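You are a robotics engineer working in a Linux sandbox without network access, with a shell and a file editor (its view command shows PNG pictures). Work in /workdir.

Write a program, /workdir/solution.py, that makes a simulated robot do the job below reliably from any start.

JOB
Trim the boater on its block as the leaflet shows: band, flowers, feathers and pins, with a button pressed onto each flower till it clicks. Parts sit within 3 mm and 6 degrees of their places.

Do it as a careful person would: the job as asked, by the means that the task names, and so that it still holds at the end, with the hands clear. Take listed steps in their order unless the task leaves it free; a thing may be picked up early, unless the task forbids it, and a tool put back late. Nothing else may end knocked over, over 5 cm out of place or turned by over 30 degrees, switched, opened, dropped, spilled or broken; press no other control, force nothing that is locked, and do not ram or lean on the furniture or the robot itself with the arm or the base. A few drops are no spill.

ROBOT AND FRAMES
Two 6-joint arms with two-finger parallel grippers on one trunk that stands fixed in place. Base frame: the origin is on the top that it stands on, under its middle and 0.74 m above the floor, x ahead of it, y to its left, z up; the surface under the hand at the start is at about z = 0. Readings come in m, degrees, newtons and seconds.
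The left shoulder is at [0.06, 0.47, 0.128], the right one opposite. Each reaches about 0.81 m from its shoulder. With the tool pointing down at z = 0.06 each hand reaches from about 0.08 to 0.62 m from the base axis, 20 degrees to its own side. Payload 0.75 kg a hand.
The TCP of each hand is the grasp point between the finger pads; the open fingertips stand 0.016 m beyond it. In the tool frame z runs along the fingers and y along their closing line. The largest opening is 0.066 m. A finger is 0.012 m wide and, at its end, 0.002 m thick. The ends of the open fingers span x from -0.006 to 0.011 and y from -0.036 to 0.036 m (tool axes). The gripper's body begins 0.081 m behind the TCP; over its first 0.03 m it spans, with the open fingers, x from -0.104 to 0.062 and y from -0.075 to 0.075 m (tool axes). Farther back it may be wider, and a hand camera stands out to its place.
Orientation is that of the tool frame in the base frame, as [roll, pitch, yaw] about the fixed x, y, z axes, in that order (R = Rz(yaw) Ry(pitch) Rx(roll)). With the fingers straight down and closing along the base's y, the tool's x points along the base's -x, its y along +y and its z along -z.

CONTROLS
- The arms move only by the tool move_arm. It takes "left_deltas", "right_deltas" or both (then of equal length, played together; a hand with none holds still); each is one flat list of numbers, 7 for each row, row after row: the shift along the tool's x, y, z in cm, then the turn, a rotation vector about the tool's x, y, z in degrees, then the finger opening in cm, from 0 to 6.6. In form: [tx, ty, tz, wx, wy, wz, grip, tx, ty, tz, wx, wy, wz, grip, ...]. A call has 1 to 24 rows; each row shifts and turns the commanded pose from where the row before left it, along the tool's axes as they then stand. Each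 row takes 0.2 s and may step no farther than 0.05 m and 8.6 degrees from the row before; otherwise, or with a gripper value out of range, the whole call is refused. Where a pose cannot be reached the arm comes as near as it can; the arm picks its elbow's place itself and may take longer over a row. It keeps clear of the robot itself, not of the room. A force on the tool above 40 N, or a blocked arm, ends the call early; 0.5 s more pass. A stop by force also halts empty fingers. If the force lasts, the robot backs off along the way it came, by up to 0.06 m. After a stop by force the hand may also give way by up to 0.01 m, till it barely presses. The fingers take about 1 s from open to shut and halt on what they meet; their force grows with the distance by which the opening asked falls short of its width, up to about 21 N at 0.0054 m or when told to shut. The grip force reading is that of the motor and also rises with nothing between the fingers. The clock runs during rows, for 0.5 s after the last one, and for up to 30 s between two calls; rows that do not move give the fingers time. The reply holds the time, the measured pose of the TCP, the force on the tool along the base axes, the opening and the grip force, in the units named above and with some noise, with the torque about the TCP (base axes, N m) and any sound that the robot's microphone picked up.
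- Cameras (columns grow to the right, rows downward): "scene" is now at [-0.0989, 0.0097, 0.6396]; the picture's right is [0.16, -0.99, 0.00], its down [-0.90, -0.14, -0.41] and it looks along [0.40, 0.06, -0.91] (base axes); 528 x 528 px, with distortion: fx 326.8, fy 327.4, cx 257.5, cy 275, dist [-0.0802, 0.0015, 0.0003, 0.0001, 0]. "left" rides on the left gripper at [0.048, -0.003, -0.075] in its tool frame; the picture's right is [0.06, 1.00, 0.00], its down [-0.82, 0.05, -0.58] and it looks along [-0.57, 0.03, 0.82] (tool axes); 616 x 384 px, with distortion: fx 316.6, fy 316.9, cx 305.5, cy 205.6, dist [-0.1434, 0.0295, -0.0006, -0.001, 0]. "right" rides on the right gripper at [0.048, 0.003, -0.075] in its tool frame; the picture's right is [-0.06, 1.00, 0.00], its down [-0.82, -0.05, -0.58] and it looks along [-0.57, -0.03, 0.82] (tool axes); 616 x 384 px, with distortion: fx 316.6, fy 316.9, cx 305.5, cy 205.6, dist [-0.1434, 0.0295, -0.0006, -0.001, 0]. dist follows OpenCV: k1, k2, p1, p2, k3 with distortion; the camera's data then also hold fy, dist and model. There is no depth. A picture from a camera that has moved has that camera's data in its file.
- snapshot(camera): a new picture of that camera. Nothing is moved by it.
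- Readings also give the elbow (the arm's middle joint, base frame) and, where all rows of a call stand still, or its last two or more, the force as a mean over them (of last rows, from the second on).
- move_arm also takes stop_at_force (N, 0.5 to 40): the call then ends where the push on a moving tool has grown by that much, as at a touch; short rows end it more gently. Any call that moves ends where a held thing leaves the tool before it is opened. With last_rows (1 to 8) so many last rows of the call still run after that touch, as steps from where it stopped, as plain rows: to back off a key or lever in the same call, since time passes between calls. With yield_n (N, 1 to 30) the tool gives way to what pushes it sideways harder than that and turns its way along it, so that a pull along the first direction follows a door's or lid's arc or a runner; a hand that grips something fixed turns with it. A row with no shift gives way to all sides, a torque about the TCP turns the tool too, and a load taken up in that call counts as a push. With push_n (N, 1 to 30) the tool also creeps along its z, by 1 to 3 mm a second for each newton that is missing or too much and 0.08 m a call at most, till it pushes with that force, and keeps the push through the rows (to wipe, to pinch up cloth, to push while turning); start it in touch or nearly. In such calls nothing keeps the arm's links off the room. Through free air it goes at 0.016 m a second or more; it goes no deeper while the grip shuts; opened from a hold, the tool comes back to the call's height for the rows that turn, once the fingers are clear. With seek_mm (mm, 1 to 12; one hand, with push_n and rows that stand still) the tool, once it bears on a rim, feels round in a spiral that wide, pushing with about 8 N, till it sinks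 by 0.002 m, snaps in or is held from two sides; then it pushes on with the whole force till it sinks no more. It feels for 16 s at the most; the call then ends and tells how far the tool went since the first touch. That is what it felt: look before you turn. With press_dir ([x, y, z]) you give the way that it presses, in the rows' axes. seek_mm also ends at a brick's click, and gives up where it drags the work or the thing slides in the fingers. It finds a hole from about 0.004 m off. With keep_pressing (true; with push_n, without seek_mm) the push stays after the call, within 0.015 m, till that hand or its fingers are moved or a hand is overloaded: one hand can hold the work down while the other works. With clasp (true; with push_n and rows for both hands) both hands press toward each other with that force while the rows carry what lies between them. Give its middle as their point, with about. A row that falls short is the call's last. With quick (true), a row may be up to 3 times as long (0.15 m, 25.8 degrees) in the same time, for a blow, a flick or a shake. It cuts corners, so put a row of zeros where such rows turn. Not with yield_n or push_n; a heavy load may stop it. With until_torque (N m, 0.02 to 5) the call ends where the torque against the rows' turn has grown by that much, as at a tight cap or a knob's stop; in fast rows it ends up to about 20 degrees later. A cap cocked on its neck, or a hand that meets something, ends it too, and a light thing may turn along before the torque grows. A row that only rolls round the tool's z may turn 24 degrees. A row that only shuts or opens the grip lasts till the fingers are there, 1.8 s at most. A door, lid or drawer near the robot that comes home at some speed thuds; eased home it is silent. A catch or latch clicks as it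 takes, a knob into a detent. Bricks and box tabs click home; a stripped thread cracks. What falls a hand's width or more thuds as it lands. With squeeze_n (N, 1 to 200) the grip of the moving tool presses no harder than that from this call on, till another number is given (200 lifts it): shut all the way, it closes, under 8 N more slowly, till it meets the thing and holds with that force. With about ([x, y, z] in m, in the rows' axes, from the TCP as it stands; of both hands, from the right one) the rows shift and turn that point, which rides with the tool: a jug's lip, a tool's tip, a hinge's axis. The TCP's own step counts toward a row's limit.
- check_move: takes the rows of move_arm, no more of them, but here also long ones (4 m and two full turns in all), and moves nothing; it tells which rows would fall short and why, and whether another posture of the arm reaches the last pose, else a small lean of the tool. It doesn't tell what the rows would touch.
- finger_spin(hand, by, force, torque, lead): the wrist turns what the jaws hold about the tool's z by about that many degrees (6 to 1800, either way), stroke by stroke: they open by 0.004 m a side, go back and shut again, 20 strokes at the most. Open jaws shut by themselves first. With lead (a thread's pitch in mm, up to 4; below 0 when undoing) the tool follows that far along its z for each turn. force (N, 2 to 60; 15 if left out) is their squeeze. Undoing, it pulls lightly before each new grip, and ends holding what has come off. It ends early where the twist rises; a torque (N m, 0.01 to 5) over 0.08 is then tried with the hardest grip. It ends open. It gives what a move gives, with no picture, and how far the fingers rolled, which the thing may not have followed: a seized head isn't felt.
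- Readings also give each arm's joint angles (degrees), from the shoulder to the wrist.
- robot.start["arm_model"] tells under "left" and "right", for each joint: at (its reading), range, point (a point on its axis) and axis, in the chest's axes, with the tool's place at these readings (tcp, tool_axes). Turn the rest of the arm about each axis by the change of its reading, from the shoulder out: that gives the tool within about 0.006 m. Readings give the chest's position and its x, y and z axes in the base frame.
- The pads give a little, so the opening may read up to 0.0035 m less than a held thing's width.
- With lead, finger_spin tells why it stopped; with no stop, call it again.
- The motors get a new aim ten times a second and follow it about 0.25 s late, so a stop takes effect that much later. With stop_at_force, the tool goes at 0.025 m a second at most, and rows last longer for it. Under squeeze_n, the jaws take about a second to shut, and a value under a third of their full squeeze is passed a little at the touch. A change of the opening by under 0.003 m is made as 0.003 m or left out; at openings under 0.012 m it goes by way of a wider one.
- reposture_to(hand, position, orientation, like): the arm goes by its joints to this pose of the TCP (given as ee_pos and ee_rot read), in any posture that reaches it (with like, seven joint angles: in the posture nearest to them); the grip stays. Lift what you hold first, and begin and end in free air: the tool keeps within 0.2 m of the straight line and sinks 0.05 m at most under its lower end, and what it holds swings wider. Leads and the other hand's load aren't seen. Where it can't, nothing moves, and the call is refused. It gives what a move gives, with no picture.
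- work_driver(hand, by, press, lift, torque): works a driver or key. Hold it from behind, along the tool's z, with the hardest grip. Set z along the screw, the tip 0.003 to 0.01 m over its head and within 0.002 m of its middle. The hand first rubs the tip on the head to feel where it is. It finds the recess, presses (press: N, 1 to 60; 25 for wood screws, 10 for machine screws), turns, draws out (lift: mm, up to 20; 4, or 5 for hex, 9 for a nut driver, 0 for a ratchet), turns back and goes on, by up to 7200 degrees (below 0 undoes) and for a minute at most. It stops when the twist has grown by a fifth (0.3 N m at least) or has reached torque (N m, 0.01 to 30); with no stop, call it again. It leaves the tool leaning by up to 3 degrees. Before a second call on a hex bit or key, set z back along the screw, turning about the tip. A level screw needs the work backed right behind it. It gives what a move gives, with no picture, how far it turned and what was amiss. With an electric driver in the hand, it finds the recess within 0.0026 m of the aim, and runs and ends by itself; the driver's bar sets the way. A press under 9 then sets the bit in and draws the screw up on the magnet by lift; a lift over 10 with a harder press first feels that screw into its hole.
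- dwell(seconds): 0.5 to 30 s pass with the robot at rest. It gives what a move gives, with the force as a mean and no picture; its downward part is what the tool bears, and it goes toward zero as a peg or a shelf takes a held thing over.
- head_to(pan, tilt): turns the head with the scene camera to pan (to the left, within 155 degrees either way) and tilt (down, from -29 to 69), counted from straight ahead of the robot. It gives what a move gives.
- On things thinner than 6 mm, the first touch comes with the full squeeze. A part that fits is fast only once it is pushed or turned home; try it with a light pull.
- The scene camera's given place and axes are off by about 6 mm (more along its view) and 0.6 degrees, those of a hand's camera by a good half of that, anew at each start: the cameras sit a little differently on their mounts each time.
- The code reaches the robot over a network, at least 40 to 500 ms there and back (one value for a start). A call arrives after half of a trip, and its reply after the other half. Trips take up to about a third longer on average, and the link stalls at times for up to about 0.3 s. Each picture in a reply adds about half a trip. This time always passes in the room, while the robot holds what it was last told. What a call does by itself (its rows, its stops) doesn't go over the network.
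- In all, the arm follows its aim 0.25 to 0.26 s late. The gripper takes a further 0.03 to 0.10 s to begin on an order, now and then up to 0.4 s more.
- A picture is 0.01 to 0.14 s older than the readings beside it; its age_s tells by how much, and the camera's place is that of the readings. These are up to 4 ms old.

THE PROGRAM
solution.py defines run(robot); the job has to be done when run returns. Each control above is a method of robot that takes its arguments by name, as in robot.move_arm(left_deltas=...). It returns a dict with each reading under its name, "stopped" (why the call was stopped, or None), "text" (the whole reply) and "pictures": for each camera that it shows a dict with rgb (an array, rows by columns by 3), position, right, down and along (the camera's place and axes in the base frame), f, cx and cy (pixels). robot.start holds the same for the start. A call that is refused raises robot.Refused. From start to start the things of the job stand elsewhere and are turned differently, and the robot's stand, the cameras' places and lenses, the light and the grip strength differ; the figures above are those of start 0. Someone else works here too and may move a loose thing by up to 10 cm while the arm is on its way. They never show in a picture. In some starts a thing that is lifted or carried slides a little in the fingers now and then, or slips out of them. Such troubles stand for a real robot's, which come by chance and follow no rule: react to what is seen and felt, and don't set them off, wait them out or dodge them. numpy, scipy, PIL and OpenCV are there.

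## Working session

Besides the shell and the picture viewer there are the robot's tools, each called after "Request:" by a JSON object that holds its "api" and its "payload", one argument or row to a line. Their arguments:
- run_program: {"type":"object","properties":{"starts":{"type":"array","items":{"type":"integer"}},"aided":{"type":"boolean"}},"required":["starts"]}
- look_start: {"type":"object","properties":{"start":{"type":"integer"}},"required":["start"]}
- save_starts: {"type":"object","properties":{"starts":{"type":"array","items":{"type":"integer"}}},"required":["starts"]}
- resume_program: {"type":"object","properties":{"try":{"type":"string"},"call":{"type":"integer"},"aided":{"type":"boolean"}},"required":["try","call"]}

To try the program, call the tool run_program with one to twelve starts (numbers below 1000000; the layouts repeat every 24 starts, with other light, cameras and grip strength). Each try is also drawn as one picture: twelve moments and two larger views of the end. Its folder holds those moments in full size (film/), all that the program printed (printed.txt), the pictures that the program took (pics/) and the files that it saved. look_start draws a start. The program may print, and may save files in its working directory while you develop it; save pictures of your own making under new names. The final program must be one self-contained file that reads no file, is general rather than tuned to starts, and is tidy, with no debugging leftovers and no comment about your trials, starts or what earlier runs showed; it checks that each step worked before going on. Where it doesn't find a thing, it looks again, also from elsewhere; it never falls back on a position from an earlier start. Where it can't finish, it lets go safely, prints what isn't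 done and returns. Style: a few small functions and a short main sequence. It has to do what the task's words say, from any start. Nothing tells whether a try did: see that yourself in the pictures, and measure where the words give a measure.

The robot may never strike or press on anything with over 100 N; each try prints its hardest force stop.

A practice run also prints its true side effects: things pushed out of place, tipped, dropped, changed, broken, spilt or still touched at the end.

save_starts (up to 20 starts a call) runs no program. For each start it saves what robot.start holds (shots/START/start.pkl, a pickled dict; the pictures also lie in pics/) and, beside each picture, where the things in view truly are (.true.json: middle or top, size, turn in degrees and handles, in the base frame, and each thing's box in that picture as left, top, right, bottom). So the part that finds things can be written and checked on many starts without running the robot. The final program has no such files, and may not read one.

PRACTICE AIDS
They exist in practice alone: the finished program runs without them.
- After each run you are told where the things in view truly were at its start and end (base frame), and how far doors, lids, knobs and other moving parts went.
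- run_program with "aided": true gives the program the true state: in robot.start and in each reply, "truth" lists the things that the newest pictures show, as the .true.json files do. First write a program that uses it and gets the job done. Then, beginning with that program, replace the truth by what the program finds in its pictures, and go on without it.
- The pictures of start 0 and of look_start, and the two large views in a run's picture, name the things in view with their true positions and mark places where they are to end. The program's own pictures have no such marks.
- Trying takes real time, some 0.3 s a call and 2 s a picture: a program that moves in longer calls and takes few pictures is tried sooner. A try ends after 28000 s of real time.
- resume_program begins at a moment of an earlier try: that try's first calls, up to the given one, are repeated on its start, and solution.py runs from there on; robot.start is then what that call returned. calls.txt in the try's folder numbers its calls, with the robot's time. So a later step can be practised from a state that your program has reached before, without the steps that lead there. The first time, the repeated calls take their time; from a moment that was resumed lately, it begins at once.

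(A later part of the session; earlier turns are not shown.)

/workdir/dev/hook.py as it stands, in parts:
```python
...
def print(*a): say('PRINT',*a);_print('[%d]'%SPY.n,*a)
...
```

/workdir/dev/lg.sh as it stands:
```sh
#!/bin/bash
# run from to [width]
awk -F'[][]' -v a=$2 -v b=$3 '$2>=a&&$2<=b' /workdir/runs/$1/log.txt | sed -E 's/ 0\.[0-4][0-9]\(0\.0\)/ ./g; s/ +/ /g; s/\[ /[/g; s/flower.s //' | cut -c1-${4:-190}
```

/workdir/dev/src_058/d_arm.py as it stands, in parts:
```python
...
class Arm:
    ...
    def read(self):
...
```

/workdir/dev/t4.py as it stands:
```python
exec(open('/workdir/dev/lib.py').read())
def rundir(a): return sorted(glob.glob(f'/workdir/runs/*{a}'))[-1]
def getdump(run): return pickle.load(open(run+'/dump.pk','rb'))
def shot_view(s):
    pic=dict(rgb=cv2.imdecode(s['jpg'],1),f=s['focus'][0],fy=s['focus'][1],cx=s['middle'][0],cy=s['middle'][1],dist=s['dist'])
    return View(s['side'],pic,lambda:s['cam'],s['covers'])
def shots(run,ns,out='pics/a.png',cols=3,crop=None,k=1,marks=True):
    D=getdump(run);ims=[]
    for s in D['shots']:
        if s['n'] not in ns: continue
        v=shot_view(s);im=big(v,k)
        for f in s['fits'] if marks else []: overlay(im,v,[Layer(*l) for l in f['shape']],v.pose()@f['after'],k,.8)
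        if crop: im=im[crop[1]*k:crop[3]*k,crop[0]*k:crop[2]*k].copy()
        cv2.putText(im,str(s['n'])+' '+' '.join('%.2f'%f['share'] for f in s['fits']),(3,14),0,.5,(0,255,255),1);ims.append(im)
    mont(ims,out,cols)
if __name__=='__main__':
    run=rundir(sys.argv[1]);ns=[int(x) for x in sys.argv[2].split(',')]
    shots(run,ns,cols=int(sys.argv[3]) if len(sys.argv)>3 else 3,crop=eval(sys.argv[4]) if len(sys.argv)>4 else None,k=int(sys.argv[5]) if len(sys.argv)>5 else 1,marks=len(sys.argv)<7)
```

Request:
{"api": "run_program", "payload": {
  "starts": [502,506,508,509,510,511,512,513,514,515]
}}

```text
start 502: the program ran to its end; ended at 1195 s after 654 calls; force stops 0; side effects: none; picture: runs/059_start502/film.png
truly, at the start (base frame, m): navy hat band middle [0.136, 0.235, 0.013], turned 175.0 degrees; green feather middle [0.382, 0.335, 0.07], turned -90.0 degrees; pearl hat pin middle [0.38, 0.235, 0.038], turned -90.0 degrees; purple feather middle [0.382, 0.285, 0.07], turned -90.0 degrees; pearl hat pin middle [0.38, 0.185, 0.038], turned -90.0 degrees; red felt flower middle [0.105, -0.079, 0.006], turned -92.0 degrees; yellow felt flower middle [0.374, -0.165, 0.006], turned 110.0 degrees; pink felt flower middle [0.038, -0.245, 0.006], turned -173.0 degrees; blue felt flower middle [0.312, -0.299, 0.006], turned 22.0 degrees; gilt press button middle [0.216, -0.164, 0.007], turned -122.0 degrees; gilt press button middle [0.3, -0.195, 0.007], turned -172.0 degrees; gilt press button middle [0.05, -0.144, 0.007], turned -75.0 degrees; gilt press button middle [0.112, -0.2, 0.007], turned 121.0 degrees; plain boater middle [0.292, -0.03, 0.055], turned -90.0 degrees; feather holder middle [0.38, 0.26, 0.014], turned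 -90.0 degrees; leaflet middle [0.552, -0.191, 0.133], turned -90.0 degrees
truly, at the end (base frame, m): navy hat band middle [0.293, -0.035, 0.038], turned -89.0 degrees; green feather middle [0.274, -0.124, 0.093], turned -1.0 degrees; pearl hat pin middle [0.311, 0.065, 0.061], turned -118.0 degrees; purple feather middle [0.313, -0.123, 0.093], turned 0.0 degrees; pearl hat pin middle [0.273, 0.064, 0.061], turned -103.0 degrees; red felt flower middle [0.231, 0.057, 0.031], turned -29.0 degrees; yellow felt flower middle [0.196, 0.003, 0.031], turned 150.0 degrees; pink felt flower middle [0.196, -0.066, 0.031], turned -149.0 degrees; blue felt flower middle [0.232, -0.12, 0.031], turned 31.0 degrees; gilt press button middle [0.231, 0.058, 0.044], turned -82.0 degrees; gilt press button middle [0.196, 0.003, 0.044], turned -141.0 degrees; gilt press button middle [0.233, -0.12, 0.044], turned -42.0 degrees; gilt press button middle [0.197, -0.066, 0.044], turned 135.0 degrees; long brim piece middle [0.29, -0.52, 0.012], turned 0.0 degrees; short brim piece middle [0.29, -0.44, 0.012], turned 90.0 degrees; short brim piece middle [0.29, -0.6, 0.012], turned 90.0 degrees
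[150] the pink flower is not where it was; trying again
[654] The boater is trimmed.
[654] calls 654 pictures 147 time 1195.1 cpu 215 MB 265

start 506: the program ran to its end; ended at 1392 s after 683 calls; force stops 0; side effects: none; picture: runs/059_start506/film.png
truly, at the start (base frame, m): navy hat band middle [0.177, 0.261, 0.013], turned 152.0 degrees; green feather middle [0.371, 0.372, 0.07], turned -90.0 degrees; pearl hat pin middle [0.369, 0.272, 0.038], turned -90.0 degrees; purple feather middle [0.371, 0.322, 0.07], turned -90.0 degrees; pearl hat pin middle [0.369, 0.222, 0.038], turned -90.0 degrees; red felt flower middle [0.392, -0.208, 0.006], turned 31.0 degrees; yellow felt flower middle [0.112, -0.025, 0.006], turned 85.0 degrees; pink felt flower middle [0.358, -0.319, 0.006], turned 143.0 degrees; blue felt flower middle [0.128, -0.324, 0.006], turned -169.0 degrees; gilt press button middle [0.169, -0.073, 0.007], turned -86.0 degrees; gilt press button middle [0.406, -0.385, 0.007], turned -164.0 degrees; gilt press button middle [0.218, -0.248, 0.007], turned -99.0 degrees; gilt press button middle [0.283, -0.32, 0.007], turned 110.0 degrees; plain boater middle [0.292, -0.03, 0.055], turned -90.0 degrees; leaflet middle [0.545, -0.244, 0.133], turned -88.0 degrees; leaflet middle [0.526, 0.26, 0.133], turned 90.0 degrees
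truly, at the end (base frame, m): navy hat band middle [0.292, -0.035, 0.038], turned -90.0 degrees; green feather middle [0.273, -0.124, 0.093], turned -1.0 degrees; pearl hat pin middle [0.31, 0.065, 0.061], turned -122.0 degrees; purple feather middle [0.311, -0.123, 0.093], turned 1.0 degrees; pearl hat pin middle [0.273, 0.064, 0.061], turned -91.0 degrees; red felt flower middle [0.231, 0.057, 0.031], turned 89.0 degrees; yellow felt flower middle [0.196, 0.003, 0.031], turned 31.0 degrees; pink felt flower middle [0.196, -0.066, 0.031], turned -87.0 degrees; blue felt flower middle [0.233, -0.12, 0.031], turned -30.0 degrees; gilt press button middle [0.231, 0.057, 0.044], turned -127.0 degrees; gilt press button middle [0.232, -0.12, 0.044], turned -41.0 degrees; gilt press button middle [0.196, 0.003, 0.044], turned 5.0 degrees; gilt press button middle [0.197, -0.066, 0.044], turned 164.0 degrees; long brim piece middle [0.29, -0.52, 0.012], turned 0.0 degrees; short brim piece middle [0.29, -0.44, 0.012], turned 90.0 degrees; short brim piece middle [0.29, -0.6, 0.012], turned 90.0 degrees
[27] the band is not where it was; trying again
[683] The boater is trimmed.
[683] calls 683 pictures 154 time 1391.7 cpu 239 MB 726

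start 508: the program ran to its end; ended at 1510 s after 761 calls; force stops 0; side effects: none; picture: runs/059_start508/film.png
truly, at the start (base frame, m): navy hat band middle [0.267, 0.457, 0.013], turned -96.0 degrees; green feather middle [0.432, 0.48, 0.07], turned -97.0 degrees; pearl hat pin middle [0.419, 0.38, 0.038], turned -97.0 degrees; purple feather middle [0.426, 0.43, 0.07], turned -97.0 degrees; pearl hat pin middle [0.413, 0.331, 0.038], turned -97.0 degrees; red felt flower middle [0.244, -0.065, 0.006], turned -100.0 degrees; yellow felt flower middle [0.45, -0.211, 0.006], turned 55.0 degrees; pink felt flower middle [0.152, 0.139, 0.006], turned -103.0 degrees; blue felt flower middle [0.345, -0.08, 0.006], turned 159.0 degrees; gilt press button middle [0.417, -0.134, 0.007], turned 50.0 degrees; gilt press button middle [0.466, -0.035, 0.007], turned 17.0 degrees; gilt press button middle [0.342, -0.167, 0.007], turned 67.0 degrees; gilt press button middle [0.283, -0.165, 0.007], turned -9.0 degrees; plain boater middle [0.342, 0.12, 0.055], turned -90.0 degrees; feather holder middle [0.422, 0.405, 0.014], turned -97.0 degrees; leaflet middle [0.599, -0.107, 0.133], turned -88.0 degrees
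truly, at the end (base frame, m): navy hat band middle [0.342, 0.114, 0.038], turned -90.0 degrees; green feather middle [0.324, 0.025, 0.093], turned 0.0 degrees; pearl hat pin middle [0.361, 0.213, 0.061], turned -117.0 degrees; purple feather middle [0.361, 0.026, 0.093], turned -1.0 degrees; pearl hat pin middle [0.323, 0.213, 0.061], turned -118.0 degrees; red felt flower middle [0.281, 0.208, 0.031], turned -30.0 degrees; yellow felt flower middle [0.246, 0.153, 0.031], turned 151.0 degrees; pink felt flower middle [0.246, 0.085, 0.031], turned -30.0 degrees; blue felt flower middle [0.282, 0.03, 0.031], turned 150.0 degrees; gilt press button middle [0.246, 0.153, 0.044], turned 154.0 degrees; gilt press button middle [0.281, 0.208, 0.044], turned 51.0 degrees; gilt press button middle [0.246, 0.085, 0.044], turned 45.0 degrees; gilt press button middle [0.282, 0.03, 0.044], turned 5.0 degrees; short brim piece middle [0.34, -0.45, 0.012], turned 90.0 degrees; long brim piece middle [0.34, -0.53, 0.012], turned 0.0 degrees; long brim piece middle [0.34, -0.37, 0.012], turned 0.0 degrees
[253] the fingers missed the red flower's button; trying again
[761] The boater is trimmed.
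[761] calls 761 pictures 169 time 1510.3 cpu 225 MB 995

start 509: the program ran to its end; ended at 1853 s after 886 calls; force stops 1, the hardest at 66 N; side effects: none; picture: runs/059_start509/film.png
truly, at the start (base frame, m): navy hat band middle [0.146, 0.231, 0.013], turned 163.0 degrees; green feather middle [0.365, 0.338, 0.07], turned -92.0 degrees; pearl hat pin middle [0.361, 0.238, 0.038], turned -92.0 degrees; purple feather middle [0.364, 0.288, 0.07], turned -92.0 degrees; pearl hat pin middle [0.359, 0.188, 0.038], turned -92.0 degrees; red felt flower middle [0.076, -0.186, 0.006], turned 145.0 degrees; yellow felt flower middle [0.27, -0.364, 0.006], turned 85.0 degrees; pink felt flower middle [0.316, -0.256, 0.006], turned 61.0 degrees; blue felt flower middle [0.122, -0.349, 0.006], turned 109.0 degrees; gilt press button middle [0.197, -0.212, 0.007], turned -17.0 degrees; gilt press button middle [0.394, -0.231, 0.007], turned -145.0 degrees; gilt press button middle [0.242, -0.205, 0.007], turned 99.0 degrees; gilt press button middle [0.151, -0.205, 0.007], turned -12.0 degrees; plain boater middle [0.292, -0.03, 0.055], turned -90.0 degrees; leaflet middle [0.543, -0.256, 0.133], turned -93.0 degrees; short brim piece middle [0.29, -0.44, 0.012], turned 90.0 degrees
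truly, at the end (base frame, m): navy hat band middle [0.292, -0.034, 0.038], turned -90.0 degrees; green feather middle [0.272, -0.123, 0.093], turned 2.0 degrees; pearl hat pin middle [0.312, 0.065, 0.061], turned -107.0 degrees; purple feather middle [0.311, -0.123, 0.093], turned 0.0 degrees; pearl hat pin middle [0.274, 0.064, 0.061], turned -77.0 degrees; red felt flower middle [0.231, 0.059, 0.031], turned -31.0 degrees; yellow felt flower middle [0.196, 0.005, 0.031], turned 151.0 degrees; pink felt flower middle [0.196, -0.063, 0.031], turned -89.0 degrees; blue felt flower middle [0.232, -0.118, 0.031], turned -90.0 degrees; gilt press button middle [0.196, -0.064, 0.044], turned 90.0 degrees; gilt press button middle [0.232, -0.118, 0.044], turned -111.0 degrees; gilt press button middle [0.232, 0.059, 0.044], turned 98.0 degrees; gilt press button middle [0.197, 0.005, 0.044], turned 32.0 degrees; long brim piece middle [0.29, -0.52, 0.012], turned 0.0 degrees; short brim piece middle [0.29, -0.44, 0.012], turned 90.0 degrees; short brim piece middle [0.29, -0.6, 0.012], turned 90.0 degrees
[275] the right arm was stopped: stopped in row 5 (right hand): the force on the tool passed its limit at 66 N (the readings are from after the stop); the commanded pose is now the measured one; trying again
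[296] the left arm was stopped: stopped in row 4 (left hand): the held thing left the tool; the commanded pose is now the measured one; trying again
[310] the red flower's button is not where it was; trying again
[886] The boater is trimmed.
[886] calls 886 pictures 199 time 1853.2 cpu 331 MB 724

start 510: the program ran to its end; ended at 1249 s after 688 calls; force stops 0; side effects: none; picture: runs/059_start510/film.png
truly, at the start (base frame, m): navy hat band middle [0.154, 0.247, 0.013], turned -105.0 degrees; green feather middle [0.423, 0.39, 0.07], turned -104.0 degrees; pearl hat pin middle [0.398, 0.293, 0.038], turned -104.0 degrees; purple feather middle [0.412, 0.341, 0.07], turned -104.0 degrees; pearl hat pin middle [0.386, 0.244, 0.038], turned -104.0 degrees; red felt flower middle [0.191, -0.293, 0.006], turned 3.0 degrees; yellow felt flower middle [0.349, -0.273, 0.006], turned -50.0 degrees; pink felt flower middle [0.178, 0.005, 0.006], turned -106.0 degrees; blue felt flower middle [0.414, -0.166, 0.006], turned -84.0 degrees; gilt press button middle [0.153, -0.139, 0.007], turned -160.0 degrees; gilt press button middle [0.453, -0.389, 0.007], turned -32.0 degrees; gilt press button middle [0.279, -0.21, 0.007], turned -179.0 degrees; gilt press button middle [0.365, -0.373, 0.007], turned 104.0 degrees; plain boater middle [0.342, -0.03, 0.055], turned -90.0 degrees; leaflet middle [0.586, -0.219, 0.133], turned -90.0 degrees; feather holder middle [0.404, 0.317, 0.014], turned -104.0 degrees
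truly, at the end (base frame, m): navy hat band middle [0.343, -0.035, 0.038], turned -89.0 degrees; green feather middle [0.325, -0.124, 0.093], turned 2.0 degrees; pearl hat pin middle [0.359, 0.064, 0.061], turned -91.0 degrees; purple feather middle [0.363, -0.124, 0.093], turned 3.0 degrees; pearl hat pin middle [0.322, 0.063, 0.061], turned -75.0 degrees; red felt flower middle [0.28, 0.056, 0.031], turned -89.0 degrees; yellow felt flower middle [0.246, 0.001, 0.031], turned -28.0 degrees; pink felt flower middle [0.247, -0.067, 0.031], turned -29.0 degrees; blue felt flower middle [0.284, -0.121, 0.031], turned -149.0 degrees; gilt press button middle [0.246, 0.001, 0.044], turned 125.0 degrees; gilt press button middle [0.284, -0.121, 0.044], turned 91.0 degrees; gilt press button middle [0.28, 0.056, 0.044], turned -148.0 degrees; gilt press button middle [0.247, -0.067, 0.044], turned -179.0 degrees; long brim piece middle [0.34, -0.52, 0.012], turned 0.0 degrees; short brim piece middle [0.34, -0.44, 0.012], turned 90.0 degrees; short brim piece middle [0.34, -0.6, 0.012], turned 90.0 degrees
[688] The boater is trimmed.
[688] calls 688 pictures 154 time 1249.0 cpu 217 MB 812

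start 511: the program ran to its end; ended at 1337 s after 723 calls; force stops 0; side effects: none; picture: runs/059_start511/film.png
truly, at the start (base frame, m): navy hat band middle [0.212, 0.291, 0.013], turned 95.0 degrees; green feather middle [0.39, 0.434, 0.07], turned -86.0 degrees; pearl hat pin middle [0.396, 0.334, 0.038], turned -86.0 degrees; purple feather middle [0.394, 0.384, 0.07], turned -86.0 degrees; pearl hat pin middle [0.399, 0.284, 0.038], turned -86.0 degrees; red felt flower middle [0.09, -0.207, 0.006], turned -154.0 degrees; yellow felt flower middle [0.395, -0.247, 0.006], turned 3.0 degrees; pink felt flower middle [0.172, -0.228, 0.006], turned -72.0 degrees; blue felt flower middle [0.13, 0.015, 0.006], turned -39.0 degrees; gilt press button middle [0.458, -0.218, 0.007], turned -130.0 degrees; gilt press button middle [0.12, -0.098, 0.007], turned 81.0 degrees; gilt press button middle [0.457, -0.354, 0.007], turned -103.0 degrees; gilt press button middle [0.159, -0.064, 0.007], turned -108.0 degrees; plain boater middle [0.342, 0.02, 0.055], turned -90.0 degrees; leaflet middle [0.601, -0.141, 0.133], turned -89.0 degrees; feather holder middle [0.394, 0.359, 0.014], turned -86.0 degrees
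truly, at the end (base frame, m): navy hat band middle [0.34, 0.015, 0.038], turned -90.0 degrees; green feather middle [0.321, -0.073, 0.093], turned 1.0 degrees; pearl hat pin middle [0.36, 0.114, 0.061], turned -119.0 degrees; purple feather middle [0.359, -0.074, 0.093], turned 2.0 degrees; pearl hat pin middle [0.321, 0.115, 0.061], turned -105.0 degrees; red felt flower middle [0.28, 0.109, 0.031], turned -147.0 degrees; yellow felt flower middle [0.246, 0.054, 0.031], turned 88.0 degrees; pink felt flower middle [0.245, -0.015, 0.031], turned -30.0 degrees; blue felt flower middle [0.28, -0.07, 0.031], turned 30.0 degrees; gilt press button middle [0.245, 0.054, 0.044], turned -53.0 degrees; gilt press button middle [0.281, -0.069, 0.044], turned 61.0 degrees; gilt press button middle [0.28, 0.108, 0.044], turned -26.0 degrees; gilt press button middle [0.245, -0.015, 0.044], turned -91.0 degrees; long brim piece middle [0.34, -0.47, 0.012], turned 0.0 degrees; short brim piece middle [0.34, -0.55, 0.012], turned 90.0 degrees; short brim piece middle [0.34, -0.39, 0.012], turned 90.0 degrees
[723] The boater is trimmed.
[723] calls 723 pictures 158 time 1337.5 cpu 217 MB 897

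start 512: the program ran to its end; ended at 469 s after 185 calls; force stops 0; side effects: none; picture: runs/059_start512/film.png
truly, at the start (base frame, m): navy hat band middle [0.234, 0.303, 0.013], turned -178.0 degrees; green feather middle [0.435, 0.479, 0.07], turned -91.0 degrees; pearl hat pin middle [0.432, 0.379, 0.038], turned -91.0 degrees; purple feather middle [0.434, 0.429, 0.07], turned -91.0 degrees; pearl hat pin middle [0.431, 0.329, 0.038], turned -91.0 degrees; red felt flower middle [0.151, 0.044, 0.006], turned -128.0 degrees; yellow felt flower middle [0.116, -0.21, 0.006], turned 134.0 degrees; pink felt flower middle [0.194, -0.261, 0.006], turned 4.0 degrees; blue felt flower middle [0.107, -0.095, 0.006], turned -87.0 degrees; gilt press button middle [0.466, -0.246, 0.007], turned -162.0 degrees; gilt press button middle [0.245, -0.133, 0.007], turned -64.0 degrees; gilt press button middle [0.375, -0.089, 0.007], turned -58.0 degrees; gilt press button middle [0.293, -0.145, 0.007], turned 130.0 degrees; plain boater middle [0.342, 0.07, 0.055], turned -90.0 degrees; leaflet middle [0.592, -0.115, 0.133], turned -90.0 degrees; short brim piece middle [0.34, -0.34, 0.012], turned 90.0 degrees
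truly, at the end (base frame, m): navy hat band middle [0.343, 0.066, 0.038], turned -90.0 degrees; green feather middle [0.435, 0.479, 0.07], turned -91.0 degrees; pearl hat pin middle [0.432, 0.379, 0.038], turned -91.0 degrees; purple feather middle [0.434, 0.429, 0.07], turned -91.0 degrees; pearl hat pin middle [0.431, 0.329, 0.038], turned -91.0 degrees; red felt flower middle [0.282, 0.158, 0.031], turned -30.0 degrees; yellow felt flower middle [0.116, -0.21, 0.006], turned 134.0 degrees; pink felt flower middle [0.194, -0.261, 0.006], turned 4.0 degrees; blue felt flower middle [0.107, -0.095, 0.006], turned -87.0 degrees; gilt press button middle [0.466, -0.246, 0.007], turned -162.0 degrees; gilt press button middle [0.245, -0.133, 0.007], turned -64.0 degrees; gilt press button middle [0.375, -0.089, 0.007], turned -58.0 degrees; gilt press button middle [0.293, -0.145, 0.007], turned 130.0 degrees; short brim piece middle [0.34, -0.5, 0.012], turned 90.0 degrees; long brim piece middle [0.34, -0.42, 0.012], turned 0.0 degrees; long brim piece middle [0.34, -0.58, 0.012], turned 0.0 degrees
[109] the yellow flower is not where it was; trying again
[115] the yellow flower is not where it was; trying again
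[140] the fingers missed the yellow flower; trying again
[151] the yellow flower is not where it was; trying again
[162] the yellow flower is not where it was; trying again
[172] the yellow flower is not where it was; trying again
[182] the yellow flower is not where it was; trying again
[185] there is no way to look there; trying again
[185] Not done: yellow flower, pink flower, blue flower, red flower's button, yellow flower's button, pink flower's button, blue flower's button, red flower, band, first pin, second pin, green feather, purple feather
[185] calls 185 pictures 49 time 468.6 cpu 269 MB 182

start 513: the program ran to its end; ended at 1313 s after 698 calls; force stops 0; side effects: none; picture: runs/059_start513/film.png
truly, at the start (base frame, m): navy hat band middle [0.197, 0.276, 0.013], turned 138.0 degrees; green feather middle [0.375, 0.366, 0.07], turned -69.0 degrees; pearl hat pin middle [0.41, 0.272, 0.038], turned -69.0 degrees; purple feather middle [0.393, 0.319, 0.07], turned -69.0 degrees; pearl hat pin middle [0.428, 0.226, 0.038], turned -69.0 degrees; red felt flower middle [0.214, -0.352, 0.006], turned 145.0 degrees; yellow felt flower middle [0.386, -0.289, 0.006], turned -163.0 degrees; pink felt flower middle [0.299, -0.239, 0.006], turned 135.0 degrees; blue felt flower middle [0.248, -0.15, 0.006], turned -70.0 degrees; gilt press button middle [0.421, -0.349, 0.007], turned 7.0 degrees; gilt press button middle [0.1, -0.175, 0.007], turned -59.0 degrees; gilt press button middle [0.129, -0.335, 0.007], turned 10.0 degrees; gilt press button middle [0.285, -0.354, 0.007], turned 25.0 degrees; plain boater middle [0.342, -0.03, 0.055], turned -90.0 degrees; feather holder middle [0.401, 0.296, 0.014], turned -69.0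 degrees; leaflet middle [0.584, -0.182, 0.133], turned -90.0 degrees
truly, at the end (base frame, m): navy hat band middle [0.342, -0.034, 0.038], turned -89.0 degrees; green feather middle [0.324, -0.122, 0.093], turned -1.0 degrees; pearl hat pin middle [0.36, 0.065, 0.061], turned -94.0 degrees; purple feather middle [0.362, -0.122, 0.093], turned 1.0 degrees; pearl hat pin middle [0.322, 0.065, 0.061], turned -24.0 degrees; red felt flower middle [0.281, 0.058, 0.031], turned 90.0 degrees; yellow felt flower middle [0.246, 0.003, 0.031], turned -149.0 degrees; pink felt flower middle [0.247, -0.065, 0.031], turned -150.0 degrees; blue felt flower middle [0.282, -0.12, 0.031], turned -89.0 degrees; gilt press button middle [0.282, -0.12, 0.044], turned 100.0 degrees; gilt press button middle [0.246, 0.003, 0.044], turned 12.0 degrees; gilt press button middle [0.281, 0.058, 0.044], turned 130.0 degrees; gilt press button middle [0.247, -0.066, 0.044], turned 85.0 degrees; long brim piece middle [0.34, -0.52, 0.012], turned 0.0 degrees; short brim piece middle [0.34, -0.44, 0.012], turned 90.0 degrees; short brim piece middle [0.34, -0.6, 0.012], turned 90.0 degrees
[639] the fingers missed the purple feather; trying again
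[698] The boater is trimmed.
[698] calls 698 pictures 152 time 1313.2 cpu 203 MB 814

start 514: the program ran to its end; ended at 1525 s after 743 calls; force stops 0; side effects: none; picture: runs/059_start514/film.png
truly, at the start (base frame, m): navy hat band middle [0.308, 0.282, 0.013], turned 93.0 degrees; green feather middle [0.432, 0.385, 0.07], turned -90.0 degrees; pearl hat pin middle [0.43, 0.285, 0.038], turned -90.0 degrees; purple feather middle [0.432, 0.335, 0.07], turned -90.0 degrees; pearl hat pin middle [0.43, 0.235, 0.038], turned -90.0 degrees; red felt flower middle [0.167, -0.116, 0.006], turned 0.0 degrees; yellow felt flower middle [0.199, -0.275, 0.006], turned -161.0 degrees; pink felt flower middle [0.431, -0.189, 0.006], turned 13.0 degrees; blue felt flower middle [0.404, -0.279, 0.006], turned -47.0 degrees; gilt press button middle [0.248, -0.213, 0.007], turned 77.0 degrees; gilt press button middle [0.41, -0.126, 0.007], turned -71.0 degrees; gilt press button middle [0.296, -0.25, 0.007], turned 126.0 degrees; gilt press button middle [0.066, -0.047, 0.007], turned -31.0 degrees; plain boater middle [0.342, 0.02, 0.055], turned -90.0 degrees; feather holder middle [0.43, 0.31, 0.014], turned -90.0 degrees; leaflet middle [0.597, -0.131, 0.133], turned -89.0 degrees
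truly, at the end (base frame, m): navy hat band middle [0.343, 0.015, 0.038], turned -89.0 degrees; green feather middle [0.324, -0.073, 0.093], turned 3.0 degrees; pearl hat pin middle [0.361, 0.114, 0.061], turned -117.0 degrees; purple feather middle [0.362, -0.073, 0.093], turned 4.0 degrees; pearl hat pin middle [0.323, 0.114, 0.061], turned -104.0 degrees; red felt flower middle [0.28, 0.107, 0.031], turned 28.0 degrees; yellow felt flower middle [0.246, 0.052, 0.031], turned -89.0 degrees; pink felt flower middle [0.248, -0.017, 0.031], turned 92.0 degrees; blue felt flower middle [0.284, -0.071, 0.031], turned 32.0 degrees; gilt press button middle [0.246, 0.052, 0.045], turned -178.0 degrees; gilt press button middle [0.283, -0.07, 0.044], turned 10.0 degrees; gilt press button middle [0.247, -0.017, 0.044], turned 83.0 degrees; gilt press button middle [0.28, 0.107, 0.044], turned 30.0 degrees; long brim piece middle [0.34, -0.47, 0.012], turned 0.0 degrees; short brim piece middle [0.34, -0.55, 0.012], turned 90.0 degrees; short brim piece middle [0.34, -0.39, 0.012], turned 90.0 degrees
[743] The boater is trimmed.
[743] calls 743 pictures 169 time 1524.7 cpu 240 MB 259

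start 515: the program ran to its end; ended at 1678 s after 816 calls; force stops 0; side effects: none; picture: runs/059_start515/film.png
truly, at the start (base frame, m): navy hat band middle [0.102, 0.274, 0.013], turned -138.0 degrees; green feather middle [0.377, 0.338, 0.07], turned -89.0 degrees; pearl hat pin middle [0.377, 0.238, 0.038], turned -89.0 degrees; purple feather middle [0.378, 0.288, 0.07], turned -89.0 degrees; pearl hat pin middle [0.377, 0.188, 0.038], turned -89.0 degrees; red felt flower middle [0.145, -0.322, 0.006], turned 37.0 degrees; yellow felt flower middle [0.195, -0.182, 0.006], turned -157.0 degrees; pink felt flower middle [0.327, -0.263, 0.006], turned -76.0 degrees; blue felt flower middle [0.344, -0.346, 0.006], turned 23.0 degrees; gilt press button middle [0.318, -0.169, 0.007], turned 140.0 degrees; gilt press button middle [0.413, -0.305, 0.007], turned -137.0 degrees; gilt press button middle [0.408, -0.252, 0.007], turned 12.0 degrees; gilt press button middle [0.406, -0.421, 0.007], turned -116.0 degrees; plain boater middle [0.292, -0.03, 0.055], turned -90.0 degrees; leaflet middle [0.548, -0.206, 0.133], turned -91.0 degrees; short brim piece middle [0.29, -0.44, 0.012], turned 90.0 degrees
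truly, at the end (base frame, m): navy hat band middle [0.293, -0.033, 0.038], turned -90.0 degrees; green feather middle [0.274, -0.122, 0.093], turned 2.0 degrees; pearl hat pin middle [0.313, 0.066, 0.061], turned -104.0 degrees; purple feather middle [0.311, -0.122, 0.093], turned 1.0 degrees; pearl hat pin middle [0.274, 0.066, 0.061], turned -105.0 degrees; red felt flower middle [0.232, 0.059, 0.031], turned 87.0 degrees; yellow felt flower middle [0.196, 0.005, 0.031], turned -150.0 degrees; pink felt flower middle [0.197, -0.063, 0.031], turned 30.0 degrees; blue felt flower middle [0.232, -0.118, 0.031], turned 90.0 degrees; gilt press button middle [0.231, -0.118, 0.044], turned 124.0 degrees; gilt press button middle [0.196, -0.064, 0.044], turned -89.0 degrees; gilt press button middle [0.232, 0.059, 0.044], turned 86.0 degrees; gilt press button middle [0.197, 0.005, 0.044], turned -13.0 degrees; long brim piece middle [0.29, -0.52, 0.012], turned 0.0 degrees; short brim piece middle [0.29, -0.44, 0.012], turned 90.0 degrees; short brim piece middle [0.29, -0.6, 0.012], turned 90.0 degrees
[26] the left arm was stopped: a pose was out of reach; trying again
[35] the left arm was stopped: a pose was out of reach; trying again
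[276] the left arm was stopped: stopped in row 4 (left hand): the held thing left the tool; the commanded pose is now the measured one; trying again
[816] The boater is trimmed.
[816] calls 816 pictures 183 time 1677.7 cpu 275 MB 262
```

```bash
cd /workdir && grep -E "survey|calibrated" runs/059_start512/log.txt | cut -c1-250 | head -6; bash dev/lg.sh 059_start512 100 185 200 | grep -v survey; python3 dev/t4.py 059_start512 20,109,112,115,118,128 3
```

```text
[5] survey hath(344,74) holh(436,409) eas0(492,-596) eas1(679,364) eas2(496,-110) banb(242,307) redf(154,50) yelf(117,-204) pinf(196,-256) bluf(109,-89) redb(295,-140) yelb(246,-128) pinb(376,-83) blub(467,-241)
[12] calibrated right ['0.93 0.76', '1.00 0.58', '0.92 0.25'] [-0.8 -0.5  0.6  2.8 -3.5 -2.9  1.4 -8.3 -7.8 -1.7  2.4  0.1 -0.  -0.1  0.5]
[20] calibrated left ['0.99 1.00', '0.99 1.00', '0.99 1.00'] [-0.6 -0.2  0.2  1.5  0.1  0.1  4.6  3.9 -1.9 -1.5 -0.5 -2.  -0.1  0.5  0.2]
[22] survey hath(344,74) holh(436,409) eas0(492,-595) eas1(678,365) eas2(495,-110) banb(241,307) redf(153,49) yelf(117,-204) pinf(195,-256) bluf(108,-89) redb(294,-139) yelb(246,-128) pinb(376,-84) blub(466,-240)
[112] survey hath(344,74) holh(435,410) eas0(491,-595) eas1(678,365) eas2(494,-110) yelf(116,-203) pinf(195,-255) bluf(108,-89) redb(294,-139) yelb(245,-127) pinb(375,-84) blub(465,-240)
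[119] survey hath(344,74) holh(435,409) eas0(491,-595) eas1(678,364) eas2(494,-110) yelf(369,-66) pinf(195,-256) bluf(108,-89) redb(294,-139) yelb(245,-127) pinb(466,-240) blub?
[101] descend left -0.0 [-0.2 -0.1 0. 0.4 0.1 0. ] [0.1, -1.0, 3.4]
[102] hold l 0.99(1.1) 0.84(0.5) 0.94(1.1) red flower [283.9 163.2 33.7] yaw -30.2 tilt 0.1 | in hand [-0.6 -0. 1. 0.4 1.5 0.1] w37.4
[106] rest 0.99(0.2) 0.92(0.3) 0.95(1.5) red flower [284.4 162.8 26.3] yaw 29.7 tilt 0.4 off [-0.1 0.1 1.4 -0.3 0.4 -0.1]
[106] let go hat band
[106] GRIP yellow flower right 0 7.6
[109] PRINT the yellow flower is not where it was; trying again
[112] GRIP yellow flower right 0 8.4
[115] PRINT the yellow flower is not where it was; trying again
[119] GRIP yellow flower right 3 21.4
[122] colour yellow flower red 0.01 yellow 0.32 pink 0.03 blue 0.00
[122] first r 0.99(12.0) . 0.86(2.3) 0.57(5.9) yellow flower [370.1 -60.9 -0. ] yaw 42.2 tilt 0.0
[122] GRIP yellow flower right 4 22.0
[124] glance r 1.00(3.8) . 0.82(1.8) 0.49(0.1) yellow flower [370.5 -60.9 -0.1] yaw 42.4 tilt 0.0
[136] descend left 0.1 [-1.5 0.1 1. 0.1 2.6 -0.2] [3.2, 5.6, 5.4]
[140] PRINT the fingers missed the yellow flower; trying again
[143] patch 1 [330. 20. 25.]
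[143] trace yellow flower [292.7 18.3 75. ] yaw 42.4 tilt 0.0
[151] patch 3 None
[151] recognised 0.00 [292.7 18.3 75. ] tilt 0
[151] PRINT the yellow flower is not where it was; trying again
[154] patch 1 [330. 18. 25.]
[154] trace yellow flower [292.7 16.4 75. ] yaw 42.4 tilt 0.0
[162] patch 3 None
[162] recognised 0.00 [292.7 16.4 75. ] tilt 0
[162] PRINT the yellow flower is not where it was; trying again
[172] patch 3 [476. -240. 5.]
[172] recognised 0.48 [492.6 -228.5 10.3] tilt 50
[172] PRINT the yellow flower is not where it was; trying again
[175] patch 1 [448. -230. 25.]
[175] trace yellow flower [465.4 -237.4 0. ] yaw 37.1 tilt 0.0
[182] patch 3 [466. -238. 5.]
[182] recognised 0.00 [465.4 -237.4 0. ] tilt 0
[182] PRINT the yellow flower is not where it was; trying again
[185] patch 1 [678. -402. 25.]
[185] trace yellow flower [702.8 -414.9 0. ] yaw 37.1 tilt 0.0
[185] PRINT there is no way to look there; trying again
[185] PRINT Not done: yellow flower, pink flower, blue flower, red button, yellow flower's button, pink flower's button, blue flower's button, red flower, band, first pin, second pin, green feather, p
[185] PRINT calls 185 pictures 49 time 468.6 cpu 269 MB 182
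```

View /workdir/pics/a.png

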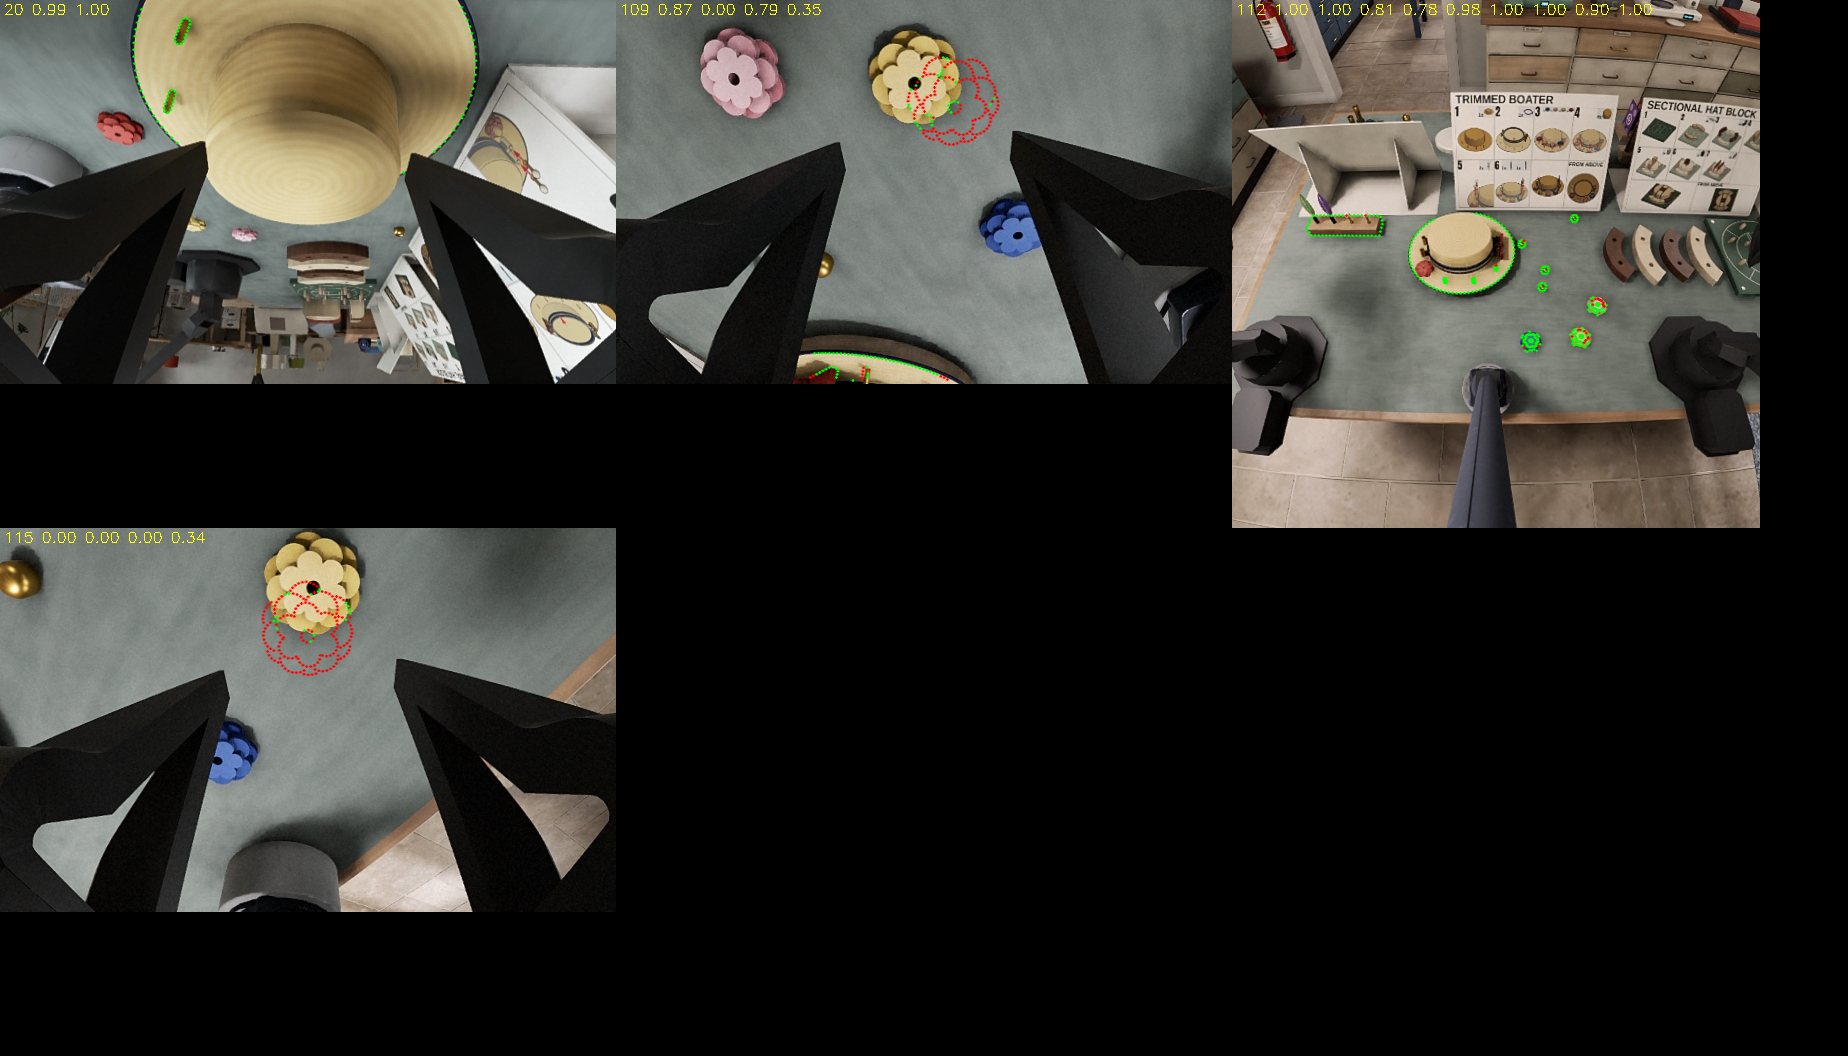

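```bash
cd /workdir && python3 - <<'P'
exec(open('dev/t4.py').read().split("if __name__")[0])
run=rundir('059_start512');D=getdump(run)
ns=[s['n'] for s in D['shots'] if s['side']=='right'][:3];print(ns);shots(run,ns,cols=3)
P
cat runs/05[2-9]*/log.txt runs/042*/log.txt | grep calibrated | grep -E " 0\.[0-8][0-9]'" | cut -c1-160 | sort -u | head -40; sed -n 120,219p src/b_vision.py
```

```text
[8, 10, 12]
[10] calibrated right ['0.72 0.52', '0.99 1.00', '0.95 1.00'] [ -0.2  -0.5   0.1   0.9  -3.5   1.2 -14.1   4.2  -2.8   1.8  -0.4  17.7   0.4  -0.2   0.3]
[10] calibrated right ['0.98 0.65', '0.99 0.73', '0.99 0.92'] [ -0.3   2.9  -4.8  -6.    3.3  -3.9 -19.    9.2  -6.1  -2.3   5.1   2.    0.2   0.4   0.2]
[10] calibrated right ['0.98 0.65', '0.99 0.95', '0.99 1.00'] [ 0.7  1.7 -2.7 -5.8  2.1 -3.8 -9.3  8.1 -3.7 -2.2  5.1  2.   0.3  0.4  0.2]
[10] calibrated right ['0.98 0.89', '0.95 1.00', '0.98 0.99'] [ 0.1  0.1 -0.5  1.1  0.1  2.3 -1.1 -0.8 -2.2 -2.7 -0.9 11.2 -0.1  0.4  0.2]
[10] calibrated right ['0.99 0.62', '1.00 0.78', '0.89 0.75'] [ 3.2 -1.3  1.1  0.7 -1.1  5.5 25.5 -4.1 -6.3  0.8  0.5  3.7  0.4 -0.3  0.2]
[10] calibrated right ['0.99 0.67', '1.00 0.71', '0.91 0.73'] [ 3.  -1.   0.2  0.5 -0.3  5.4 22.9 -3.4 -9.   0.8  0.6  3.7  0.5 -0.3  0.2]
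[10] calibrated right ['0.99 0.86', '1.00 1.00', '0.92 1.00'] [ 1.3  1.1 -1.5 -5.7  1.3 -3.4 -9.2  3.6 -2.3  0.5  1.2 -6.2 -0.2 -0.7 -0. ]
[10] calibrated right ['1.00 0.61', '1.00 0.82', '0.96 1.00'] [ -0.3   2.9  -5.7  -6.    4.   -3.9 -22.5  11.6 -11.6   3.3   5.1  -1.7   0.1   0.1   0.2]
[10] calibrated right ['1.00 0.69', '1.00 0.97', '0.94 1.00'] [  1.    1.8  -3.1  -5.8   2.4  -3.6 -10.7  10.5  -5.1   3.5   5.1  -1.6   0.1  -0.1   0.2]
[11] calibrated right ['0.96 0.62', '1.00 0.56', '0.90 0.97'] [-0.  -3.7  7.4  2.1 -5.6  3.6  8.2 10.5  7.   1.3  0.9  2.2 -0.4 -0.  -0. ]
[11] calibrated right ['0.99 0.67', '1.00 0.83', '0.92 1.00'] [ 1.2 -1.9  3.5  1.  -2.6  6.6 11.8 -2.   3.   2.4 -0.8  2.3  0.1 -0.5 -0.4]
[11] calibrated right ['0.99 0.88', '1.00 1.00', '0.98 1.00'] [ 0.8  0.2 -0.  -1.8 -1.7 -2.1 -5.1 -0.9 -2.  -2.1  3.9 -2.6  0.2 -0.  -0. ]
[11] calibrated right ['0.99 0.89', '1.00 1.00', '0.91 1.00'] [ 0.4  0.1  0.2 -0.6 -0.7 -2.9  0.8  0.2 -0.2  2.   1.6  3.   0.1 -0.1  0.1]
[11] calibrated right ['1.00 0.89', '0.99 1.00', '0.86 1.00'] [ 0.6 -0.8  0.5 -1.5  0.7  3.6 -1.4 -3.6 -3.7  0.7  2.   0.2 -0.2 -0.   0.2]
[12] calibrated right ['0.93 0.76', '1.00 0.58', '0.92 0.25'] [-0.8 -0.5  0.6  2.8 -3.5 -2.9  1.4 -8.3 -7.8 -1.7  2.4  0.1 -0.  -0.1  0.5]
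[12] calibrated right ['0.96 0.82', '0.98 1.00', '0.95 1.00'] [ 0.9  0.3 -0.1 -1.3  0.3 -0.5  4.4  4.2 -0.7 -3.9  0.7  7.3  0.1 -0.2  0.2]
[12] calibrated right ['0.97 0.88', '0.99 1.00', '0.98 1.00'] [-0.  -0.3  0.   2.1 -0.8  1.3 -7.1 -0.3 -2.3  0.4  3.1  0.5  0.  -0.   0.2]
[12] calibrated right ['0.98 0.86', '1.00 1.00', '0.97 1.00'] [ 0.1 -0.2 -0.1  2.  -0.7  1.3 -6.4 -2.7 -2.   0.4  3.1  0.4  0.  -0.   0.1]
[12] calibrated right ['0.99 0.81', '0.99 1.00', '0.92 1.00'] [ 0.5  0.1  0.1 -0.6 -0.7 -2.8  1.3  5.5 -0.8 -0.3  1.8  5.9 -0.3  0.   0.3]
[17] calibrated left ['0.99 0.88', '0.98 1.00', '1.00 1.00'] [-0.8 -0.1 -0.2  1.9 -0.7  1.2 -6.6  0.  -3.1  0.9  3.3 -2.9 -0.   0.4 -0.1]
[18] calibrated left ['0.98 0.82', '1.00 1.00', '0.99 1.00'] [ -1.1  -0.2   0.4   3.2  -1.4  -2.  -11.9  -3.4  -1.6   1.3   4.    1.6   0.1   0.5  -0.2]
[18] calibrated left ['0.99 0.66', '0.97 0.79', '0.94 0.71'] [-1.6 -1.5  0.4 -5.1  0.4 -2.5 30.3 13.5 -8.5  1.6 -1.2 -1.7 -0.5  0.5 -0.2]
[18] calibrated left ['0.99 0.78', '0.98 1.00', '0.99 1.00'] [-0.7 -0.   0.2  3.   0.1 -0.8 -0.8  1.5 -2.2 -3.9  5.1  9.4  0.   0.1 -0. ]
[18] calibrated left ['0.99 0.86', '1.00 1.00', '0.99 1.00'] [ -1.1  -0.4   0.5   3.2  -1.4  -1.9 -11.3  -3.5  -2.4   1.3   4.    1.6   0.1   0.5  -0.2]
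[19] calibrated left ['0.98 0.87', '1.00 1.00', '0.96 1.00'] [-1.   0.  -0.1  2.2  0.9 -2.2  3.3 -3.7 -2.5 -2.8  2.8  4.9 -0.1  0.3 -0.1]
[19] calibrated left ['1.00 0.85', '0.99 1.00', '0.98 1.00'] [-0.5  0.  -0.2  2.2  0.9 -2.2 -0.3 -0.6 -3.1 -3.4  4.4  2.3 -0.1  0.5 -0.3]
[20] calibrated left ['0.99 0.89', '0.99 1.00', '1.00 1.00'] [-0.1 -0.2  0.5 -0.6  0.3  0.8  6.1 -1.4 -0.7 -3.7  4.8 -4.1  0.1  0.5  0.1]
            for other in front:
                seen &= outside(other, points) > 2.5 * pixel
            for other in hulls:
                if other is not hull:
                    seen &= outside(other, points) * (-1 if layer.hole else 1) > 0.5 * pixel
            found.append((points[seen], normals[k][seen], np.broadcast_to(layer.tint, (seen.sum(), 2, 3)),
                          np.full(seen.sum(), number)))
        front += [] if layer.hole else hulls
    return Outline(*map(np.concatenate, zip(*found))) if found else Outline([], [], [], [])


def contrast(inside, beyond, tints):
    """Strength of the edges between these colours, relative to their brightness."""
    step = inside - beyond
    signed = (step[..., None, :] * tints).sum(-1).max(-1)
    strength = np.where(tints.any((-2, -1)), signed, norm(step, axis=-1) / np.sqrt(3))
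    return strength / (20 + (inside + beyond).mean(-1) / 2)


def edge_offsets(view, edges, reach):
    """Distance along each normal to the best edge within reach pixels, and its strength."""
    steps = np.arange(-reach - 1.5, reach + 1.6, 0.5)
    across = view.pixels(edges.points)[:, None] + steps[:, None] * edges.normals[:, None]
    sideways = edges.normals[:, None, ::-1] * [1, -1]
    profile = sum(view.colours(across + k * sideways) for k in (-1, 0, 1)) / 3
    mean = profile.mean(1, keepdims=True)
    half = (profile[:, :-4] - profile[:, 4:]) / 2
    strength, steps = contrast(mean + half, mean - half, edges.tints[:, None]), steps[2:-2]
    before, here, after = strength[:, :-2], strength[:, 1:-1], strength[:, 2:]
    peaks = np.where((here >= before) & (here > after), here, 0)
    best = np.arange(len(peaks)), np.argmax(peaks * np.exp(-(steps[1:-1] / reach) ** 2), 1)
    curve = np.minimum(before - 2 * here + after, -1e-9)[best]
    return steps[1:-1][best[1]] + np.clip(0.25 * (before - after)[best] / curve, -0.5, 0.5), peaks[best]


def edge_scores(view, at, out, tints):
    """How much, up to 1, these pixels look like edges that run square to `out`."""
    along = out[:, ::-1] * [1, -1]
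    score = contrast(view.colours(at - out), view.colours(at + out), tints)
    score -= contrast(view.colours(at - along), view.colours(at + along), np.array([ANY]))
    return np.clip(score / 0.25, -0.2, 1)


def best_shift(view, edges, spread):
    """The shift in the picture, of that covariance, that puts an outline on the most edges; and its score."""
    reach = np.clip(3 * np.sqrt(np.diag(spread)), 2, 60)
    grid = np.stack(np.meshgrid(*(np.arange(-r, r + 1, 1.5) for r in reach)), -1).reshape(-1, 2)
    points, normals, tints, _ = (field[::1 + len(field) // 90] for field in edges)
    score = edge_scores(view, view.pixels(points) + grid[:, None], 1.5 * normals, tints).mean(1)
    score -= 0.006 * (grid @ inv(spread + np.eye(2)) * grid).sum(1)
    return grid[score.argmax()], score.max()


def pixel_slopes(view, points, T):
    """Derivatives of the points' pixels by a step of the pose T that carries them."""
    steps = [T @ from_step(1e-2 * unit) @ inv(T) for unit in np.eye(6)]
    return np.stack([view.pixels(apply(S, points)) - view.pixels(points) for S in steps], -1) / 1e-2


def fit(belief, view, shape, pose, least=0.5, hidden=None):
    """Lay a shape, believed at pose(), on the picture and return the share of its outline that
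    was found. The belief is updated only if that share is at least `least`."""
    def relative():
        return inv(view.pose()) @ pose()

    prior, share = belief.mean.copy(), 0.0
    for stage, reach in enumerate((None, 10, 10, 7, 5, 3.5, 2.5, 2)):
        T, J = belief.slope(relative) if stage in (0, 3) else (relative(), J)
        edges = outline(view, shape, T)
        if hidden and len(edges.points):
            seen = ~hidden(edges.points)
            edges = Outline(*(field[seen] for field in edges))
        if len(edges.points) < 8:
            share = 0.0
            break
        slopes, spread = pixel_slopes(view, edges.points, T), J @ belief.cov @ J.T
        slopes[np.array([layer.round for layer in shape])[edges.layers], :, 5] = 0
        if reach is None:
            A = slopes.mean(0)
            W, miss = np.eye(2), best_shift(view, edges, A @ spread @ A.T)[0]
        else:
            A = (edges.normals[:, :, None] * slopes).sum(1)
            reach = min(reach, 2 + 3 * np.sqrt((A @ spread * A).sum(1).max()))
            miss, strength = edge_offsets(view, edges, np.ceil(2 * reach) / 2)
            weight = np.clip(strength / 0.1 - 0.3, 0, 1) / (1 + (2 * miss / reach) ** 2) ** 2
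            share = np.mean((strength > 0.05) & (abs(miss) < 1.2))
            W = np.diag(weight * min(1, 40 / len(miss)) / 0.4 ** 2)
            for number in set(edges.layers):    # blur makes a whole layer look a little fat or thin
                w = W @ (edges.layers == number)
                W = W - np.outer(w, w) / (w[edges.layers == number].sum() + 1 / 0.3 ** 2)
        gain = belief.cov @ J.T @ inv(np.eye(6) + A.T @ W @ A @ spread) @ A.T @ W
        belief.mean = prior + gain @ (miss + A @ J @ (belief.mean - prior))
    if share < least or not share:
        belief.mean = prior
    else:
        cov = belief.cov - gain @ A @ J @ belief.cov
        belief.cov = (cov + cov.T) / 2
    return share
```

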